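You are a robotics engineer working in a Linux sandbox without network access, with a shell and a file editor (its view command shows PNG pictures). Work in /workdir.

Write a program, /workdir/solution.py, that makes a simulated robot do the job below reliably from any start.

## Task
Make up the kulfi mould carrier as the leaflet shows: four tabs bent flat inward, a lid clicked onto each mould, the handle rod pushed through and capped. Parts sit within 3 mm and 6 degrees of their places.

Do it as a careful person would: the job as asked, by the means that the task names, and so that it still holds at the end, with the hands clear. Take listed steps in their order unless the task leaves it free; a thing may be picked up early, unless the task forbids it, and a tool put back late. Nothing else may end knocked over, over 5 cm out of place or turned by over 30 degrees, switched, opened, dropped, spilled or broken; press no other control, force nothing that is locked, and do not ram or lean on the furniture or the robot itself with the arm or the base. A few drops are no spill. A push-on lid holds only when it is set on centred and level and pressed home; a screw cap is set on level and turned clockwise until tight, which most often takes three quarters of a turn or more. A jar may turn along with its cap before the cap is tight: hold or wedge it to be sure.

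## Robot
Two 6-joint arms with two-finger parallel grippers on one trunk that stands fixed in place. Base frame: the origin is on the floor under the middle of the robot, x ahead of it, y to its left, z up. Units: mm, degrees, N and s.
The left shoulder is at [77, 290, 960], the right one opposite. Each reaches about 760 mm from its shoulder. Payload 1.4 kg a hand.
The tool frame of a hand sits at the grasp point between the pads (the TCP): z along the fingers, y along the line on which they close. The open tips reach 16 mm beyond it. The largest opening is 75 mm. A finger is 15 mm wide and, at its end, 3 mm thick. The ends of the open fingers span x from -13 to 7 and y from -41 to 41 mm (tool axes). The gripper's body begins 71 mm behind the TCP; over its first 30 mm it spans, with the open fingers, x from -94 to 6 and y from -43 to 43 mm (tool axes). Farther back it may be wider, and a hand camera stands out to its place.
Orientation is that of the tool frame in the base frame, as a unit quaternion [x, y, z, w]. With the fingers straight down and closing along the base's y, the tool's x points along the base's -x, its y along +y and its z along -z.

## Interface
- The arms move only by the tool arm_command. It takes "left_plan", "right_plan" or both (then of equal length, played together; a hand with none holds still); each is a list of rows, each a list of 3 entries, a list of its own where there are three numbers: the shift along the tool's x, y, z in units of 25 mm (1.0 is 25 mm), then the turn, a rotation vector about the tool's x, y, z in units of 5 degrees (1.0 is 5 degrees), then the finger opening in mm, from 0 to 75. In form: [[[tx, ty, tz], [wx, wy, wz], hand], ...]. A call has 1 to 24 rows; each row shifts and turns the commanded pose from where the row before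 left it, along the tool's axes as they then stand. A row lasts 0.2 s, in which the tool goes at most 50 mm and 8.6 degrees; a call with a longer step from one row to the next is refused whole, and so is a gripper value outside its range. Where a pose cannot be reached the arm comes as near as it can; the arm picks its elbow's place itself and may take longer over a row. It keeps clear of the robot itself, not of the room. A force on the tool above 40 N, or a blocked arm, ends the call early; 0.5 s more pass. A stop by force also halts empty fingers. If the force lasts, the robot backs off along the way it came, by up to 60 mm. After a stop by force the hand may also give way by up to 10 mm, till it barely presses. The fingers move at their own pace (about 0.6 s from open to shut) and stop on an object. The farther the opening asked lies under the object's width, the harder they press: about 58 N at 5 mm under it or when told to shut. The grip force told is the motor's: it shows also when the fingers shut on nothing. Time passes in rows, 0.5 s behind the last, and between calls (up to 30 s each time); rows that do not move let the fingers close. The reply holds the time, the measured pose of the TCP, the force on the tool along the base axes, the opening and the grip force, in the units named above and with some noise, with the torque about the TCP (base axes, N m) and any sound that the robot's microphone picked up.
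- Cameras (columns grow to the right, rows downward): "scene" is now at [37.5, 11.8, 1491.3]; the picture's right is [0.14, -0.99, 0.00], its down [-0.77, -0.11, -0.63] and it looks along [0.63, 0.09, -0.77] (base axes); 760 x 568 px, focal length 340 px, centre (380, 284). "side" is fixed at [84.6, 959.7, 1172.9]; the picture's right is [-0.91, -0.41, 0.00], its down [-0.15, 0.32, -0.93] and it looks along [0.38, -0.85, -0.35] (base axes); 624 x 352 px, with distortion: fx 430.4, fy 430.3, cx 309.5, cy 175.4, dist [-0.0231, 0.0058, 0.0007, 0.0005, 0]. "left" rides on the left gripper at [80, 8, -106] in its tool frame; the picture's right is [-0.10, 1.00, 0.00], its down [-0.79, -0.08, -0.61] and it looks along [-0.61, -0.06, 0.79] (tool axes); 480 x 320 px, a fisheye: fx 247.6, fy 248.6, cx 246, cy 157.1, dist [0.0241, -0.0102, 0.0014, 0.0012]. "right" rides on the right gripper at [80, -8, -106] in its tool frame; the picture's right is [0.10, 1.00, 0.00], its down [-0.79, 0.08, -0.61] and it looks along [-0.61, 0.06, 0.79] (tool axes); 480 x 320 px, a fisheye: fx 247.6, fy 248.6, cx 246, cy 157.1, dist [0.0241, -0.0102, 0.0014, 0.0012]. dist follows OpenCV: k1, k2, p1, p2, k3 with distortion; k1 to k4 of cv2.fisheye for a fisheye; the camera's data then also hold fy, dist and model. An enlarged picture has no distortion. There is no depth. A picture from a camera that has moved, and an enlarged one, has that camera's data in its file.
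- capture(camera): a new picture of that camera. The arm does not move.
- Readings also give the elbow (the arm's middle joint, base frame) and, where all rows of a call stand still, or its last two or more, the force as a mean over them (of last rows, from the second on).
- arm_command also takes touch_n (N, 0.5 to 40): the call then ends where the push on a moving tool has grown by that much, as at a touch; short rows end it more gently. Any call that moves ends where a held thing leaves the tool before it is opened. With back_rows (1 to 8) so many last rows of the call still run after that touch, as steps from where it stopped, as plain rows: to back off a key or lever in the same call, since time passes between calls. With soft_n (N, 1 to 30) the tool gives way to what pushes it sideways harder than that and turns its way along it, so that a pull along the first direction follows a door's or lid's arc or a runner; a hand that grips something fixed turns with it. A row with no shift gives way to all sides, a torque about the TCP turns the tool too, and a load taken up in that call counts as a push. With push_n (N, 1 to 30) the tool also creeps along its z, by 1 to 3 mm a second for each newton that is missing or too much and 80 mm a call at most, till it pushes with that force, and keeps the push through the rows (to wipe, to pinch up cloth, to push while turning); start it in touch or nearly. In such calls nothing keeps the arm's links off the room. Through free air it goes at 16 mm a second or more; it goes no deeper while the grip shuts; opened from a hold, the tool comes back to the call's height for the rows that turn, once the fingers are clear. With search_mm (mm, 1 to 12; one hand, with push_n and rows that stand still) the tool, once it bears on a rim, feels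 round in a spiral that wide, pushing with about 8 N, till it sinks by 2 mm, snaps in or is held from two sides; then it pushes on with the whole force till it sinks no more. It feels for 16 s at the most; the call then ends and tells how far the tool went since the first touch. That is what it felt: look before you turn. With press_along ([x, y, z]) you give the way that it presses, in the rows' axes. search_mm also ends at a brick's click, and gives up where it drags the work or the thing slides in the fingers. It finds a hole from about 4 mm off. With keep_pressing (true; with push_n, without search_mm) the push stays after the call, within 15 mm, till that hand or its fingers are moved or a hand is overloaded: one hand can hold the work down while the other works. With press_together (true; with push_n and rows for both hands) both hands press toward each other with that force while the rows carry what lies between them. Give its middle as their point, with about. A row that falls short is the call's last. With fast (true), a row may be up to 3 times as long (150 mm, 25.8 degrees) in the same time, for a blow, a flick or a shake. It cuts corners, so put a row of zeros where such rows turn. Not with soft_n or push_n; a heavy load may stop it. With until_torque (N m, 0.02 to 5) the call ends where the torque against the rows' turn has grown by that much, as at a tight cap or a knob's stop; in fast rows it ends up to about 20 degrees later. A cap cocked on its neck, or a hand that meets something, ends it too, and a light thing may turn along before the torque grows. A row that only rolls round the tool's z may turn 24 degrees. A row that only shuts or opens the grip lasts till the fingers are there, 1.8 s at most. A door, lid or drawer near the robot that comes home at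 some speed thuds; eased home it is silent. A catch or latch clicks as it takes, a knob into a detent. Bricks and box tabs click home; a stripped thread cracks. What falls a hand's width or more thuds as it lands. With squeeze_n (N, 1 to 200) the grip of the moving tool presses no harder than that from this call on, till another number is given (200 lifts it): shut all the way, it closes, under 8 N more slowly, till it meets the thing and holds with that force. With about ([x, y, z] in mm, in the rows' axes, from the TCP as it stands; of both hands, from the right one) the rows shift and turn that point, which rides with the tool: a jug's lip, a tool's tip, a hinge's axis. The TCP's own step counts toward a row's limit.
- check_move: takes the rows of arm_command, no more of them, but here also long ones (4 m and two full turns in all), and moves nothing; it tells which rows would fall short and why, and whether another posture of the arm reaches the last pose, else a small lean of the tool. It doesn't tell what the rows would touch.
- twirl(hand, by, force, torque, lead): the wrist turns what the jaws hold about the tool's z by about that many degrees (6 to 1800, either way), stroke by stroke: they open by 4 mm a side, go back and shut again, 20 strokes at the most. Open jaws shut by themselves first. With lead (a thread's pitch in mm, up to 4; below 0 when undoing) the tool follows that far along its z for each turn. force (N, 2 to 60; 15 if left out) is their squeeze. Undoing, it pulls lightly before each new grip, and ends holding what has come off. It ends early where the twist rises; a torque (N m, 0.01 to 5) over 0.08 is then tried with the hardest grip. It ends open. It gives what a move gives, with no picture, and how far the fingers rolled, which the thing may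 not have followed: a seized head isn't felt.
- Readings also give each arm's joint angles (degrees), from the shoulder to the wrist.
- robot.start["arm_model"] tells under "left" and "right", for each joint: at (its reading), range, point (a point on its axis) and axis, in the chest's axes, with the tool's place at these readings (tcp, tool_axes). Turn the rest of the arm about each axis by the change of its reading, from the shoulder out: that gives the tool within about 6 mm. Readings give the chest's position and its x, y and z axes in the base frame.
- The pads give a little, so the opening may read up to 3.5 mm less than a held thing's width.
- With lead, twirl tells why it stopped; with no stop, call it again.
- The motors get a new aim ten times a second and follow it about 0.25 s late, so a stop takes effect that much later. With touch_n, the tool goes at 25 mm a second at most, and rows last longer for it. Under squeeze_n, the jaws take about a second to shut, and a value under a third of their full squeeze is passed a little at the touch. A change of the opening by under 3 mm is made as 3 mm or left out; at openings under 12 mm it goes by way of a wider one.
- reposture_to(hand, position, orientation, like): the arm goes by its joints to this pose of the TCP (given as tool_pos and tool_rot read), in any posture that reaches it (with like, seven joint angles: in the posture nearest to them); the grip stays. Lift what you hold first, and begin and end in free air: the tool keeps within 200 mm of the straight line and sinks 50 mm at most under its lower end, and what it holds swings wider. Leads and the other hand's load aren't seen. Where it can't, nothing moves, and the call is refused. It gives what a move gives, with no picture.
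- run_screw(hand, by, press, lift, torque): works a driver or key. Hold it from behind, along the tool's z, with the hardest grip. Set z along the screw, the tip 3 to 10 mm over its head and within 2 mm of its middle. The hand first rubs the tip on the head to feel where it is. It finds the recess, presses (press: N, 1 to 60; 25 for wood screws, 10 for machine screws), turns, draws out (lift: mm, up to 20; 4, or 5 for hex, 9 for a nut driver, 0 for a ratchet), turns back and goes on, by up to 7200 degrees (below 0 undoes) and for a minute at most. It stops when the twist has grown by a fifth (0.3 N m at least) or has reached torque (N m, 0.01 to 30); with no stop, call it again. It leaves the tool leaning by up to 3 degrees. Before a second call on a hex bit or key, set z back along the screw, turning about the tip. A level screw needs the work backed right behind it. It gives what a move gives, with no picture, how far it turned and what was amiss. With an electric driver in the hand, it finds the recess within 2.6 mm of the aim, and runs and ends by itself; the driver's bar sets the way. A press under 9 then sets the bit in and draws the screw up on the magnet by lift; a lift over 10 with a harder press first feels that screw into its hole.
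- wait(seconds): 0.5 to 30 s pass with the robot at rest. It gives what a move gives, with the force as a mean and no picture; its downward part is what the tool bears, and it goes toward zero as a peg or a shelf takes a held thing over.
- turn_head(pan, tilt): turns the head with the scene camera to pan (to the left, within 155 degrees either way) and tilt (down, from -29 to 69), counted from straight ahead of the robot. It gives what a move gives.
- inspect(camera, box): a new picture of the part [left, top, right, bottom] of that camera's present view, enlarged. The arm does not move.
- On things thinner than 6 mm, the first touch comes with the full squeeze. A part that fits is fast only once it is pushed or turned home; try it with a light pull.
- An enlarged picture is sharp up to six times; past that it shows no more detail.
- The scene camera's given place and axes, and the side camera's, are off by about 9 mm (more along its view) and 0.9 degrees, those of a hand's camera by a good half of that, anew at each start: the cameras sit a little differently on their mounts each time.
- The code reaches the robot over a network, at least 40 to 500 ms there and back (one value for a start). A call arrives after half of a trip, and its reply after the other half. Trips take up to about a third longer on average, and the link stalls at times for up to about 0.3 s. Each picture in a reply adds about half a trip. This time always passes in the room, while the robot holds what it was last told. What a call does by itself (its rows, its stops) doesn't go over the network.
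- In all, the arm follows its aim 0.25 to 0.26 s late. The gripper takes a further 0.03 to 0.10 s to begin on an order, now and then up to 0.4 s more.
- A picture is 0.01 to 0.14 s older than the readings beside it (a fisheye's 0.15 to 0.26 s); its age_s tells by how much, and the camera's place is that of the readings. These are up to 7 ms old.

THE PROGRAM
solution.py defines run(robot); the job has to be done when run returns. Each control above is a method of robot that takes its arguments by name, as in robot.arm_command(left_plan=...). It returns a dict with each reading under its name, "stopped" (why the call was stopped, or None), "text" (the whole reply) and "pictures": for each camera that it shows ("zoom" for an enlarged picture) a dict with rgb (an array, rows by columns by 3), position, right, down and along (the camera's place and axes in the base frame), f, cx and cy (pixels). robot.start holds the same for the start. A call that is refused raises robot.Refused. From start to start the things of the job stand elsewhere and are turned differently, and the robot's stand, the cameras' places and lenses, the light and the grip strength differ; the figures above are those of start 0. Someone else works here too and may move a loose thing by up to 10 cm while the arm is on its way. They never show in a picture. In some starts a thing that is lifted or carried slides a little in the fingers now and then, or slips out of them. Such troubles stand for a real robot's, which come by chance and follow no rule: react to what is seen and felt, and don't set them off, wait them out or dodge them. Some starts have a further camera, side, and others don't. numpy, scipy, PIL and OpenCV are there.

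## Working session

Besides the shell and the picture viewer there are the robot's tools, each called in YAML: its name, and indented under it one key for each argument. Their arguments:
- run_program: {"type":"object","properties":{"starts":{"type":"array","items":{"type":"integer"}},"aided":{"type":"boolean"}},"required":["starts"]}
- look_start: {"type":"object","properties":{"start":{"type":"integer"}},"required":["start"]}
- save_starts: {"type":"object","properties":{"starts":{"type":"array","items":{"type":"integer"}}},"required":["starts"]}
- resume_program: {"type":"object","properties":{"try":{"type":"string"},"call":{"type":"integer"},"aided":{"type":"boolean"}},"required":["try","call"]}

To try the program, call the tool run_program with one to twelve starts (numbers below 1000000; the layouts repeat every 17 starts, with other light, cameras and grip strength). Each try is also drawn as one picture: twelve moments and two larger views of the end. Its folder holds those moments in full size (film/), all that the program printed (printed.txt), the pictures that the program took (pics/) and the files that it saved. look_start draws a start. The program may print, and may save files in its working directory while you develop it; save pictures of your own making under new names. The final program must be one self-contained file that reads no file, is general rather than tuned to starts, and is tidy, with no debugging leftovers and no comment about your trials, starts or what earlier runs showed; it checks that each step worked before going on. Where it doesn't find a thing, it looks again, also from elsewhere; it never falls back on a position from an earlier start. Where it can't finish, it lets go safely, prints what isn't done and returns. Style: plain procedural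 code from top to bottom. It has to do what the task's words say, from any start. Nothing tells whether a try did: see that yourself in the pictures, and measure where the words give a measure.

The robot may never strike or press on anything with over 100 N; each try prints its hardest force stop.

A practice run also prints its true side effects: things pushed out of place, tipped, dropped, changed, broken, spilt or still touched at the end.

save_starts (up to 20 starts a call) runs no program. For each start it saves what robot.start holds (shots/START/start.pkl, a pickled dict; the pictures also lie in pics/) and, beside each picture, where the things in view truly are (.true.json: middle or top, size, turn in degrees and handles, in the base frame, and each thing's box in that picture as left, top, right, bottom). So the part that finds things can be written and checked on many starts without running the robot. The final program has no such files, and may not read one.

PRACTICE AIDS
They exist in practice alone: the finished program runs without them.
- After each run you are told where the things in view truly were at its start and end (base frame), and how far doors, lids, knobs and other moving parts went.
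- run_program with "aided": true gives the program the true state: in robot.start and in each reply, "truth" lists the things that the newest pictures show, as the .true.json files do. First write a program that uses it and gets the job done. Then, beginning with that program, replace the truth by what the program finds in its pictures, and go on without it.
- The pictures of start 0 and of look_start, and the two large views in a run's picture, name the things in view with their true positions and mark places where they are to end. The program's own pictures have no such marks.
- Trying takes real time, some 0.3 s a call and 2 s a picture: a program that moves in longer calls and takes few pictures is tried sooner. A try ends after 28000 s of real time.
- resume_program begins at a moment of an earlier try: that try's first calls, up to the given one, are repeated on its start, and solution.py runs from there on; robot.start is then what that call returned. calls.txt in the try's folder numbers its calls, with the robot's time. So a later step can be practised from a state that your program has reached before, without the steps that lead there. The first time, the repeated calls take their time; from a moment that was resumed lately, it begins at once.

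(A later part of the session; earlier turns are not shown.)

```bash
cd /workdir/dev; cat plan.py
```

```text
# ---------------------------------------------------------------- keeping clear of things

def skin(pieces, spacing):
    """Points over the faces of convex pieces, each with the room it stands for."""
    points = []
    for piece in pieces:
        hull = ConvexHull(piece["corners"])
        dense = [hull.points[hull.vertices]]
        for a, b, c in hull.points[hull.simplices]:
            n = int(2 * max(np.linalg.norm(b - a), np.linalg.norm(c - a), np.linalg.norm(c - b)) / spacing) + 1
            dense.append([a + (b - a) * i / n + (c - a) * j / n for i in range(n + 1) for j in range(n + 1 - i)])
        dense = np.vstack(dense)
        points.append(dense[np.unique(np.round(dense / spacing), axis=0, return_index=True)[1]])
    points = np.vstack(points)
    return np.c_[points, np.full(len(points), max(0.0, 0.4 * spacing - 1.6))]


FINGER_SKIN = np.vstack([skin(finger_solids(0)[2:3], 4), skin(finger_solids(0)[3:], 10)])
BODY_SKIN = skin(HAND_BODY, 16)
SKINS = {kind: skin(SOLIDS[kind], 14 if kind in ("plate", "pan") else 7) for kind in ("lid", "cap", "mould", "rod", "plate", "pan")}


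def hand_skin(width):
    finger = FINGER_SKIN + [0, width / 2, 0, 0]
    return np.vstack([finger, finger * [1, -1, 1, 1], BODY_SKIN])


def placed(T, points):
    return np.c_[apply(T, points[:, :3]), points[:, 3]]


def link_balls(side, q):
    F = link_frames(side, q)
    joints = np.array([F[2][:3, 3], apply(F[2], (-60, 0, 60)), F[3][:3, 3], F[4][:3, 3]])
    links = [[*(a + t * (b - a)), r] for a, b, r in zip(joints, joints[1:], (45, 45, 39)) for t in (0.25, 0.5, 0.75, 1)]
    return np.array(links + [[*apply(F[3], p), 35] for p in ((-35, 0, 74), (-62, 0, 74), (-55, 0, 35))])


def solids_of(things, without=()):
    """The convex pieces of things, as (faces, centre, radius)."""
    return [(p["faces"] @ inv(t["pose"]), apply(t["pose"], p["centre"]), p["radius"])
            for t in things if all(t is not x for x in without) for p in t.get("solids") or SOLIDS[t["kind"]]]


def other_arm(w, arm):
    return w["arms"]["left" if arm["side"] == "right" else "right"]


def obstacles(w, arm, without=()):
    """All that an arm has to keep clear of, the other arm as it now stands included."""
    other = other_arm(w, arm)
    links = [box(*np.add.outer(b[:3], (-b[3], b[3]))) for b in link_balls(other["side"], other["q"])[1::2]]
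    parts = [{"pose": hand_pose(other), "solids": finger_solids(other["width"]) + HAND_BODY}, {"pose": np.eye(4), "solids": links}]
    return solids_of(w["things"] + parts + ([carried_thing(other)] if other["load"] else []), without)


def room_for(field, points, most=30.0):
    """The least distance from points (x, y, z, radius) to the solids, up to most."""
    low, high = (points[:, :3] - points[:, 3:]).min(0), (points[:, :3] + points[:, 3:]).max(0)
    for faces, centre, radius in field:
        if np.linalg.norm(centre - np.clip(centre, low, high)) - radius < most:
            near = points[np.linalg.norm(points[:, :3] - centre, axis=1) - points[:, 3] - radius < most]
            if len(near):
                most = min(most, ((near[:, :3] @ faces[:, :3].T + faces[:, 3]).max(1) - near[:, 3]).min())
    return most


def reach_of(arm, pose):
    return np.linalg.norm(pose[:2, 3] - [60, 300 * SIDES[arm["side"]]])


def joints_to(arm, T, margin=1.0):
    """The motors' angles that put the hand at T, or None where it is out of reach."""
    q = joints_for(arm["side"], inv(arm["fix"] @ base_of(arm, arm["errors"])) @ T)
    if q is None:
        return None
    q = q - arm["errors"][6:12]
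    return q if (q > LOW + margin).all() and (q < HIGH - margin).all() and q[2] > 23 + margin else None


def hand_room(arm, field, T, points, most=30.0):
    q = joints_to(arm, T)
    if q is None:
        return -99.0
    P = np.vstack([placed(T, points), link_balls(arm["side"], q)])
    over_table = P[:, 2] - P[:, 3] - TABLE + np.r_[np.where(points[:, 2] < -25, 0, 8), np.zeros(15)]
    return min(room_for(field, P, most), over_table.min())


def moving_skin(arm):
    points = hand_skin(arm["width"])
    return np.vstack([points, placed(arm["hold"], SKINS[arm["load"]["kind"]])]) if arm["load"] else points


# ---------------------------------------------------------------- moving

STIFFNESS = np.array([80.0, 80, 80, 10, 10, 10])


class Trouble(Exception):
    pass


def note_reading(w, reply):
    for side, arm in w["arms"].items():
        arm["read"], arm["width"] = read_pose(reply, side), reply[side + "_width"]
        arm["force"] = np.array(reply[side + "_force"], float)
        note_joints(arm, joints_for(side, arm["read"]))
    w["heard"] += str(reply.get("heard", ""))


def send(w, moves):
    """Takes the commands through moves, pairs of an arm and its poses, a row each. Returns why they stopped, if they did."""
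    for k in range(0, len(moves[0][1]), 24):
        plans = {}
        for arm, poses in moves:
            steps = [inv(a) @ b for a, b in zip([arm["aim"]] + poses[k:], poses[k:k + 24])]
            plans[arm["side"] + "_plan"] = [[list(D[:3, 3] / 25), list(turn_vector(D[:3, :3]) / 5), float(arm["grip"])] for D in steps]
        reply = w["robot"].arm_command(**plans)
        for arm, poses in moves:
            part = poses[k:k + 24]
            if len(part) > 2 and not reply["stopped"]:
                note_joints(arm, joints_for(arm["side"], moved(part[-3], difference(arm["read"], arm["aim"]))))
            arm["aim"] = part[-1]
        note_reading(w, reply)
        if reply["stopped"]:
            for arm, _ in moves:
                arm["aim"] = arm["read"]
            return reply["stopped"]
    return None


def still_held(arm):
    load = arm["load"]
    return load is not None and abs(arm["width"] - HANDLING[load["kind"]][0] + 1) < 4.5 and load.get("in sight", True)


def play(w, arm, poses):
    stopped = send(w, [(arm, poses)])
    if arm["load"] and not still_held(arm):
        raise Trouble("the %s has slipped out of the fingers" % arm["load"]["kind"])
    if stopped:
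        raise Trouble("the %s arm was stopped: %s" % (arm["side"], stopped))


def motors_for(arm, T):
    q = joints_to(arm, T, -1.5)
    if q is None:
        raise Trouble("a pose is out of the %s arm's reach" % arm["side"])
    return q + arm["errors"][18:] * np.clip(arm["lag"] + (q - arm["q"] + arm["errors"][18:] * arm["lag"]) / 0.1, -1, 1)


def eased(count):
    t = np.arange(1, count + 1) / count
    return 0.4 * t + 0.6 * t * t * (3 - 2 * t)


def glide(w, arm, T, step=10.0):
    """Moves the hand through free air in a straight line to T."""
    end = moved(arm["aim"], difference(link_frames(arm["side"], motors_for(arm, T))[-1], arm["read"]))
    far, wide = gap(arm["aim"], end)
    count = int(max(far / step, wide / (0.25 * step))) + 1
    play(w, arm, [blend(arm["aim"], end, t) for t in eased(count)] + [end])


def note_hang(arm):
    q = joints_for(arm["side"], arm["aim"])
    arm["hang"] = np.zeros(6) if q is None else q - arm["q"]


def working_point(arm):
    """The point in the hand's frame that has to be in the right place: the fingertips, or the front end of the load."""
    return apply(arm["hold"], (0, 0, SHAFT if arm["load"]["kind"] == "rod" else 0)) if arm["load"] else np.array([0, 0, 10.0])


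def way_to(arm, T):
    return apply(T, working_point(arm)) - apply(hand_pose(arm), working_point(arm))


def arrive(w, arm, T, across=0.7, along=1.5, step=10.0, back=UP):
    """Glides to T and takes up what the soft joints leave. Backs off if something is in the way."""
    before, sag, leeway = arm["aim"], difference(arm["aim"], arm["read"])[:3], 8.0
    for attempt in range(9):
        way, ease = way_to(arm, T), 1 + max(0, attempt - 2) / 5
        askew = gap(T, hand_pose(arm))[1] > ease * max(0.6, across / 2)
        if np.linalg.norm(np.cross(way, back)) < ease * across and abs(way @ back) < ease * along and not askew:
            break
        glide(w, arm, T if not attempt else blend(hand_pose(arm), T, 0.8) if askew else shifted(hand_pose(arm), 0.75 * way), step)
        if np.linalg.norm(difference(arm["aim"], arm["read"])[:3] - sag) > 15:
            leeway = 3.0
            break
    if np.linalg.norm(way_to(arm, T)) > leeway + along:
        bear(w, arm, [before], 10.0)
        raise Trouble("something is in the way of the %s hand" % arm["side"])
    note_hang(arm)


def short_of(arm, T, back=UP):
    return -way_to(arm, T) @ back


def enter(w, arm, T, stops, back=UP):
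    """Takes the hand toward T in short steps, to each of stops mm short of it. Returns whether it got through."""
    arrive(w, arm, shifted(T, stops[0] * back), 0.7, 2.5, 6.0, back)
    slack = (arm["aim"] - arm["read"])[:3, 3] @ back
    for stop in stops[1:]:
        glide(w, arm, shifted(T, stop * back), 3.0)
        if short_of(arm, T, back) > stop + 4 and slack - (arm["aim"] - arm["read"])[:3, 3] @ back > 9:
            return False
    return short_of(arm, T, back) < stops[-2]


def wound_up(arm, T, force=(0, 0, 0), point=None):
    """The command that holds the hand at T while it pushes with force at point."""
    q = joints_to(arm, T, -1.5)
    if q is None:
        raise Trouble("a pose is out of the %s arm's reach" % arm["side"])
    here = link_frames(arm["side"], q)[-1]
    spot = apply(inv(T), T[:3, 3] if point is None else point)
    slopes = np.array([apply(link_frames(arm["side"], q + 0.01 * e)[-1], spot) - apply(here, spot) for e in np.eye(6)]) / np.radians(0.01)
    return link_frames(arm["side"], q + arm["hang"] + np.degrees(slopes @ np.asarray(force, float) / 1000 / STIFFNESS))[-1]


def bear(w, arm, aims, step=5.0):
    """Takes the command through aims, wherever the hand itself is held up."""
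    poses = [arm["aim"]]
    for end in aims:
        far, wide = gap(poses[-1], end)
        count = int(max(far / step, wide / (0.4 * step))) + 1
        poses += [blend(poses[-1], end, (k + 1) / count) for k in range(count)]
    play(w, arm, poses[1:] + poses[-1:])


def feel_round(w, arm, T, point, back):
    """Bears lightly on the rim that holds the hand up short of T, and feels round in a spiral for the way in."""
    rest, u = shifted(T, (short_of(arm, T, back) - 2) * back), unit(np.cross(back, T[:3, 1]))
    turns = [(1.5 + k / 5, 0.75 * k) for k in range(19)] + [(0, 0)]
    play(w, arm, [wound_up(arm, shifted(rest, r * (np.cos(a) * u + np.sin(a) * np.cross(back, u))), -1.5 * back, point) for r, a in turns])


def bear_in(w, arm, T, point, back, within):
    """Bears the load lightly toward T, feeling for the way if it is held up. Returns whether it came within so many mm."""
    bear(w, arm, [wound_up(arm, T, -2.5 * back, point)])
    log("bear in", way_to(arm, T))
    if short_of(arm, T, back) > within:
        feel_round(w, arm, T, point, back)
        bear(w, arm, [wound_up(arm, T, -2.5 * back, point)])
        log("felt round", way_to(arm, T))
    return short_of(arm, T, back) <= within


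def pulse(w, pushes):
    """Presses and eases off again, for each of pushes: (arm, T, force, point). Returns whether something snapped in."""
    shares = [0.15, 0.28, 0.41, 0.54, 0.66, 0.77, 0.86, 0.94, 1, 1, 1, 1, 1, 0.87, 0.74, 0.61, 0.48, 0.35, 0.22, 0.12, 0.08, 0.08]
    send(w, [(arm, [wound_up(arm, T, share * force, point) for share in shares]) for arm, T, force, point in pushes])
    return "snap" in w["heard"] or "click" in w["heard"]


def relax(w, arm):
    """Takes the push off, and leaves the hand where it is."""
    bear(w, arm, [wound_up(arm, hand_pose(arm))], 12.0)


def grip(w, arm, width):
    arm["grip"] = width
    send(w, [(arm, [arm["aim"]] * 2)])


def raised(arm, T, top, radius):
    """Joint angles for T lifted to top, and drawn in to within radius of the shoulder or as far as its reach asks."""
    inward = np.r_[np.array([60, 300 * SIDES[arm["side"]]]) - T[:2, 3], 0]
    for pull in np.arange(0, 200, 15) + max(0, np.linalg.norm(inward) - radius):
        q = joints_to(arm, shifted(T, max(0, top - T[2, 3]) * UP + pull * unit(inward)), 3.0)
        if q is not None:
            return q
    return None


def joint_path(arm, corners):
    path = []
    for a, b in zip(corners, corners[1:]):
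        poses = [link_frames(arm["side"], a + t * (b - a))[-1] for t in np.linspace(0, 1, 9)]
        far, wide = np.max([gap(p, q) for p, q in zip(poses, poses[1:])], axis=0) * 8
        path += [a + t * (b - a) for t in eased(int(max(far / 31, wide / 6.2, 1.0)) + 1)]
    return path


def shortest_way(arm, corners, spare):
    """The quickest chain of corners from the first to the second along which spare, of joint angles, stays high enough."""
    poses = [link_frames(arm["side"], q)[-1] for q in corners]
    costs, known = np.array([[3 + max(np.array(gap(a, b)) / (31, 6.2)) for a in poses] for b in poses]), {}

    def leg(a, b):
        if (a, b) not in known:
            known[a, b] = np.inf
            for q in joint_path(arm, [corners[a], (corners[a] + corners[b]) / 2, corners[b]]):
                known[a, b] = min(known[a, b], spare(q)) if known[a, b] > -10 else known[a, b]
        return known[a, b]

    for least in (0, -5, -10):
        cost = costs * [k < 2 or spare(q) > least for k, q in enumerate(corners)]
        while True:
            before, chain = dijkstra(cost, indices=0, return_predecessors=True)[1], [1]
            while chain[0] > 0:
                chain.insert(0, before[chain[0]])
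            if chain[0] < 0:
                break
            blocked = next(((a, b) for a, b in zip(chain, chain[1:]) if leg(a, b) < least), None)
            if blocked is None:
                return [corners[k] for k in chain]
            cost[blocked] = 0
    raise Trouble("there is no free way for the %s arm" % arm["side"])


def travel(w, arm, T, width=None):
    """Takes the hand through free air to T, over or round whatever stands in the way."""
    start = hand_pose(arm)
    arm["fix"], arm["hover"] = np.eye(4), None
    goal, field = joints_to(arm, T, -1.0), obstacles(w, arm)
    if goal is None:
        raise Trouble("a pose is out of the %s arm's reach" % arm["side"])
    if width is not None and width != arm["grip"]:
        grip(w, arm, width)
    points, base = moving_skin(arm), base_of(arm, arm["errors"])

    def room(q):
        P = np.vstack([placed(base @ link_frames(arm["side"], q + arm["errors"][6:12])[-1], points), link_balls(arm["side"], q)])
        return min(room_for(field, P, 20.0), P[:, 2].min() - TABLE)

    first = joints_for(arm["side"], arm["aim"])
    first = arm["q"] if first is None else first
    ends = [(link_frames(arm["side"], q)[-1], room(q)) for q in (first, goal)]

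    def spare(q):
        P = link_frames(arm["side"], q)[-1]
        return room(q) - min([18.0] + [r - 2 + 0.2 * gap(P, E)[0] for E, r in ends])

    lifts = [(900, 800), (935, 800), (970, 800)] + [(z, r) for z in (1010, 1060) for r in (800, 520, 400)]
    corners = [raised(arm, P, top, radius) for P in (start, T) for top, radius in lifts if top > P[2, 3] + 10 or reach_of(arm, P) > radius]
    corners += [np.r_[a[0], *fold, b[4:]] for a in (first, goal) for b in (first, goal) for fold in ((0, 92, 72), (15, 70, 70))]
    path = joint_path(arm, shortest_way(arm, [first, goal] + [q for q in corners if q is not None], spare))
    play(w, arm, [link_frames(arm["side"], q)[-1] for q in path])
    note_hang(arm)
    arm["hover"] = T


def park(w, arm):
    s = SIDES[arm["side"]]
    T = frame(hand_axes(60 * s, 12), (200, 540 * s, 1010))
    if gap(T, hand_pose(arm))[0] > 40:
        travel(w, arm, T)
```

```bash
cd /workdir/dev; cat steps.py
```

```text
# ---------------------------------------------------------------- looking

COUNTS = {"pan": 1, "plate": 1, "mould": 6, "lid": 6, "rod": 1, "cap": 1}


def all_of(w, kind):
    return [t for t in w["things"] if t["kind"] == kind]


def one(w, kind):
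    return next(iter(all_of(w, kind)), None)


def loose(w, *kinds):
    return [t for t in w["things"] if t["kind"] in kinds and "seat" not in t]


def carrier_built(w):
    return bool(all_of(w, "tab"))


def drop(w, thing):
    w["things"] = [t for t in w["things"] if t is not thing]


def pixel_box(view, camera, points, least):
    uv = to_pixels(view, apply(inv(camera), points))
    middle, half = (uv.min(0) + uv.max(0)) / 2, np.maximum((uv.max(0) - uv.min(0)) / 2, least)
    size = np.array(view["rgb"].shape[1::-1]) - 1
    middle = np.clip(middle, np.minimum(half, size / 2), np.maximum(size - half, size / 2))
    return [int(v) for v in np.r_[np.maximum(middle - half, 0), np.minimum(middle + half, size)]]


def head_zoom(w, points):
    return make_view(w["robot"].inspect(camera="scene", box=pixel_box(w["wide"], w["head"], points, 45))["pictures"]["zoom"])


def head_tiles(w):
    return [head_zoom(w, [(x, y, z) for x, z in ((310, TABLE), (740, TABLE + 90)) for y in span])
            for span in ((-470, -20), (-110, 340), (280, 730))]


def hand_zoom(w, arm, box_):
    return make_view(w["robot"].inspect(camera=arm["side"], box=box_)["pictures"]["zoom"])


def hand_view(w, arm):
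    return make_view(w["robot"].capture(camera=arm["side"])["pictures"][arm["side"]])


def look(w, arm, focus=()):
    view = hand_view(w, arm)
    if arm["load"]:
        arm["load"]["in sight"] = fit_load(arm, [view]) > 0.4 or HANDLING[arm["load"]["kind"]][0] > 5
        if not still_held(arm):
            raise Trouble("the %s has slipped out of the fingers" % arm["load"]["kind"])
    place_hand(arm, [view], w["things"], focus)
    return view


def arm_body(arm):
    balls = link_balls(arm["side"], arm["q"])
    cube = np.array([(x, y, z) for x in (-1, 1) for y in (-1, 1) for z in (-1, 1)]) * 36.0
    links = [convex(np.vstack([a[:3] + cube, b[:3] + cube])) for a, b in ((balls[0], balls[3]), (balls[3], balls[7]), (balls[7], balls[11]))]
    return [{"kind": "arm", "pose": np.eye(4), "solids": links, "blur": 4.0},
            dict(hand_body(arm), solids=finger_solids(arm["width"]) + HAND_BODY)]


def in_the_way(w):
    """The arms and what they carry, which hide things from the head."""
    return [part for arm in w["arms"].values() for part in arm_body(arm) + ([carried_thing(arm)] if arm["load"] else [])]


def head_look(w, focus, far=0):
    """Fits the things of focus, (thing, spreads), to an enlarged picture from the head; they may have slid by far."""
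    blockers = w["things"] + in_the_way(w)
    points = np.vstack([apply(t["pose"], SKINS[t["kind"]][:, :3]) for t, _ in focus])
    view = head_zoom(w, np.vstack([points + d for d in (-12 - far / 2, 12 + far / 2)]))
    for thing, _ in focus if far else ():
        slide(view, w["head"], thing, far * np.eye(3)[:2], [b for b in blockers if b is not thing])
    adjust([view], w["head"], STILL, focus, blockers, (6, 4, 3, 2, 1.5, 1, 1))
    return view


def park_both(w):
    for arm in w["arms"].values():
        park(w, arm)


def heading(pose, axis=0):
    return np.degrees(np.arctan2(pose[1, axis], pose[0, axis]))


def around(pose, far):
    return [(c - far, c + far) for c in pose[:2, 3]]


def missing(w, kind):
    return COUNTS[kind] - len(all_of(w, kind)) - sum(arm["load"] is not None and arm["load"]["kind"] == kind for arm in w["arms"].values())


def add_found(w, views, camera, area, blockers):
    """Searches pictures for the small parts that are not accounted for."""
    for kind in ("mould", "lid", "rod", "cap"):
        count, known = missing(w, kind), all_of(w, kind)
        if count > 0 and kind == "rod":
            found = [t for t in [find_rod(views, camera, area, w["things"] + blockers)] if t]
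        else:
            found = find_round(views, camera, kind, area, w["things"] + blockers, 6) if count > 0 else []
        w["things"] += [t for t in found if all(np.linalg.norm((t["pose"] - k["pose"])[:2, 3]) > 25 for k in known)][:count]


def settle_in_block(w):
    """Moulds that the head saw over a hole of the block stand in that hole, on its floor."""
    for mould, block in [(m, b) for m in loose(w, "mould") for b in all_of(w, "block")]:
        mouth = apply(mould["pose"], (0, 0, MOULD_HEIGHT))
        mouth += (w["head"][:3, 3] - mouth) * (TABLE + 6 - mould["pose"][2, 3]) / (w["head"][2, 3] - mouth[2])
        if (abs(apply(inv(block["pose"]), mouth)[:2]) < (85, 55)).all():
            mould["pose"] = upright(*mouth[:2], TABLE + 6)


def first_survey(w):
    park_both(w)
    w["robot"].turn_head(pan=10, tilt=55)
    w["wide"] = make_view(w["robot"].capture(camera="scene")["pictures"]["scene"])
    w["head"] = camera_pose(w["wide"])
    views = head_tiles(w)
    areas = {"pan": ((360, 690), (-150, 450)), "block": ((430, 720), (-380, 150)), "plate": ((380, 690), (180, 740))}
    things = [t for t in (find_large(views, w["head"], kind, area, [], True) for kind, area in areas.items()) if t]
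    w["head"] = level_camera(views, w["head"], things)
    for kind, area in (("leaflet", ((500, 780), (0, 520))), ("beam", ((360, 660), (-680, -200)))):
        things += [t for t in [find_large([w["wide"]], w["head"], kind, area, things)] if t]
    bottles = candidates([w["wide"]], w["head"], "bottle", [upright(0, 0)], ((330, 700), (500, 950)), 6, 1, 30)
    w["things"] = things + [t for t in bottles if t["support"] > 0.3]
    add_found(w, views, w["head"], WORK_AREA, [])
    settle_in_block(w)
    for kind, under, axis in (("plate", "cover", 0), ("rod", "cradle", 2)):
        w["things"] += [{"kind": under, "pose": upright(*t["pose"][:2, 3], TABLE, heading(t["pose"], axis))} for t in all_of(w, kind)]
    w["front"] = min(t["pose"][0, 3] for t in w["things"] if t["kind"] in ("lid", "cap", "mould", "rod"))


def calibrate(w, arm):
    """Shows the hand's camera the parts from a few postures, to learn the arm's errors."""
    s = SIDES[arm["side"]]
    stops = {"left": [(0, 5, 0, (420, 330, 965)), (-25, 10, 50, (430, 150, 955)), (-20, 30, -50, (450, 220, 965))],
             "right": [(0, 5, 0, (400, -200, 965)), (30, 10, -45, (410, -50, 955)), (35, 30, 45, (440, 0, 965))]}[arm["side"]]
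    views, fingers = [], []
    for azimuth, tilt, roll, place in stops:
        travel(w, arm, frame(hand_axes(azimuth, tilt, roll), place), 75)
        views.append((hand_view(w, arm), arm["q"], arm["lag"]))
        fingers += [views[-1][0]] + ([hand_zoom(w, arm, [150, 90, 340, 250])] if len(views) == 1 else [])
    while not fit_mount(arm, fingers) and len(fingers) < 6:
        fingers.append(hand_zoom(w, arm, [150, 90, 340, 250]))
    for view, q, lag in views:
        arm["q"], arm["lag"] = q, lag
        place_hand(arm, [view], w["things"])
    arm["calibrated"] = True


def new_world(robot):
    return {"robot": robot, "things": [], "heard": "", "arms": {side: new_arm(side, robot.start) for side in SIDES}}


# ---------------------------------------------------------------- taking and setting down

# For each kind: its width in the fingers, the opening to come with, the opening to let go with, the height to hover at.
HANDLING = {"lid": (45, 60, 52, 45), "mould": (40, 56, 48, 45), "cap": (20, 36, 30, 45), "rod": (20, 34, 30, 50),
            "plate": (1.5, 22, 16, 55), "pan": (1.5, 22, 16, 55)}


WEIGHTS = {"pan": 2.5, "plate": 1.5}
POOR = -15.0


def tip_grasp(azimuth, tilt, point, depth):
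    """A hand whose finger ends reach depth below point, which lies between their faces."""
    R, a = hand_axes(azimuth, tilt), np.radians(tilt)
    along = min(16 - (depth - 6 * np.sin(a)) / np.cos(a), 12.0)
    return frame(R, np.array(point) - along * R[:, 2])


def grasps(kind, fine=False):
    """Hand poses in a part's frame, each with a cost, and the turns about its z axis that leave the part the same."""
    spins = range(0, 360, 4 if fine else 12)
    if kind == "lid":
        return [(tip_grasp(0, t, (0, 0, 8), 6.5), t / 12) for t in (range(24, 53, 2) if fine else (10, 20, 30, 38, 45, 50))], spins
    if kind == "cap":
        return [(tip_grasp(0, t, (0, 0, 11), 7), t / 12) for t in (range(24, 53, 2) if fine else (0, 10, 20, 30, 40, 48))], spins
    if kind == "mould":
        tilts = range(34, 71, 3) if fine else (10, 20, 30, 40, 48, 55, 61)
        return [(frame(hand_axes(0, t), (0, 0, 80)) @ frame(None, (0, 0, -4 - t / 15)), t / 12) for t in tilts], spins
    if kind == "rod":
        axes = [(turn([0, 90 + t, 0]) @ turn([0, 0, 180]), t) for t in (0, 12, 24)]
        return [(frame(R, (7, 0, -7 * np.tan(np.radians(t))) - R @ (6, 0, 16)), t / 12) for R, t in axes], range(0, 360, 8)
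    point = (EAR, 0, 72) if kind == "plate" else (100, 0, 42)
    return [(frame(hand_axes(a, t), point), abs(t - 15) / 12) for a in (-90, 90) for t in (0, 15, 25, 35, 45)], (0, 180)


def spun(T, angle):
    return T @ frame(turn([0, 0, angle]))


def strain_of(arm, poses):
    """What the arm's posture at poses costs, in mm of room."""
    q = [joints_to(arm, T, 2.0) for T in poses]
    if any(x is None for x in q):
        return np.inf
    return max(0, 45 - min(x[2] for x in q)) / 8 + abs(q[0][4] - 90) / 25 + abs(q[0][5]) / 40


def merit(arm, field, poses, points, beat=POOR):
    """How well hand poses suit the arm: their room in mm, up to 9, less the strain. POOR if they don't beat beat."""
    strain, room = strain_of(arm, poses), 9.0
    for T in poses:
        if min(room, 4 * room - 9) - strain <= beat:
            break
        room = hand_room(arm, field, T, points, room)
    score = min(room, 4 * room - 9) - strain
    return score if score > beat and room > 0 else POOR


def above(T, heights, back=UP):
    return [shifted(T, h * back) for h in heights]


def best_spin(arm, field, poses, G, spins, width, heights, beat=POOR, back=UP):
    """The best of poses, turned about their z axes, to reach with the grasp G: (merit, pose)."""
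    turned = [spun(P, a) for P in poses for a in spins]
    strains = [strain_of(arm, above(P @ G, heights[::len(heights) - 1], back)) for P in turned]
    best, points = (POOR, None), hand_skin(width)
    for k in np.argsort(strains):
        if 9 - strains[k] <= max(best[0], beat):
            break
        score = merit(arm, field, above(turned[k] @ G, heights, back), points, max(best[0], beat))
        if score > best[0]:
            best = (score, turned[k])
    return best


def plan_carry(w, arm, thing, goals, under=(), back=UP):
    """The best way for an arm to take a thing and bring it to one of goals, coming from the side of back."""
    _, come, leave, hover = HANDLING[thing["kind"]]
    options, spins = grasps(thing["kind"], thing.get("awkward", False))
    arm["fix"] = np.eye(4)
    here, there = solids_of(w["things"], [thing]), solids_of(w["things"], [thing, *under])
    heights = {"mould": (0, 20, 45, 70), "rod": (12, 90, 180, 275)}.get(thing["kind"], (0, 15, hover))
    best = {"merit": POOR}
    for G, cost in options if reach_of(arm, thing["pose"]) < 760 else ():
        if 9 - cost > best["merit"]:
            take, pose = best_spin(arm, here, [thing["pose"]], G, spins, come, (0, 15, hover), best["merit"] + cost)
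            put, goal = best_spin(arm, there, goals, G, spins, leave + 2, heights, best["merit"] + cost, back) if goals and take > POOR else (take, None)
            score = min(take, put) + 0.1 * (take + put - 18) - cost
            if score > best["merit"]:
                best = {"merit": score, "arm": arm, "thing": thing, "pose": pose, "grasp": G, "goal": goal}
    return best


def best_plan(plans):
    return max(plans, key=lambda p: p["merit"], default={"merit": POOR})


def take(w, plan):
    """Looks at a thing from above it, grips it and lifts it a little."""
    arm, thing, G = plan["arm"], plan["thing"], plan["grasp"]
    size, come, _, hover = HANDLING[thing["kind"]]
    thing["pose"] = plan["pose"]
    park(w, other_arm(w, arm))
    travel(w, arm, shifted(thing["pose"] @ G, hover * UP), come)
    look(w, arm, [(thing, SPREADS.get(thing["kind"], STANDING))])
    if thing["match"] < 0.5 and thing["seen"] > 8:
        raise Trouble("the %s is not where it was" % thing["kind"])
    T = thing["pose"] @ G
    arrive(w, arm, shifted(T, 22 * UP), 1.5, 4.0)
    arrive(w, arm, T, 1.0, 1.0, 6.0)
    grip(w, arm, 0)
    if abs(arm["width"] - size + 1) > 3.5:
        grip(w, arm, come)
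        raise Trouble("the fingers missed the %s" % thing["kind"])
    hold = inv(hand_pose(arm)) @ thing["pose"]
    hold = swung(hold, (0, 0, 8), np.degrees(np.cross(hold[:3, :3] @ G[:3, 1], (0, 1, 0))))
    hold[1, 3] = inv(G)[1, 3]
    drop(w, thing)
    arm["load"], arm["hold"], thing["home"], thing["in sight"] = thing, hold, thing["pose"], True
    glide(w, arm, shifted(hand_pose(arm), (hover - 5) * UP))


def hand_for(arm, pose):
    return pose @ inv(arm["hold"])


def let_go(w, arm, pose, back=UP):
    """Opens the fingers on a thing that has come to rest at pose, and draws back clear of it."""
    thing = arm["load"]
    thing["pose"], thing["doubt"], thing["awkward"], arm["load"] = pose, 6, False, None
    w["things"].append(thing)
    relax(w, arm)
    grip(w, arm, HANDLING[thing["kind"]][2])
    arm["hover"] = None
    glide(w, arm, shifted(hand_pose(arm), HANDLING[thing["kind"]][3] * back))


def set_down(w, arm, goal):
    """Stands the carried thing on the table."""
    travel(w, arm, shifted(hand_for(arm, goal), 40 * UP))
    look(w, arm)
    T = hand_for(arm, goal)
    arrive(w, arm, shifted(T, 7 * UP), 2.0, 2.5)
    bear(w, arm, [wound_up(arm, shifted(T, -3 * UP), -WEIGHTS.get(arm["load"]["kind"], 0) * UP)], 4)
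    log("set down", difference(hand_pose(arm), T))
    let_go(w, arm, shifted(goal, (hand_pose(arm) - T)[:3, 3] * [1, 1, 0]))
```

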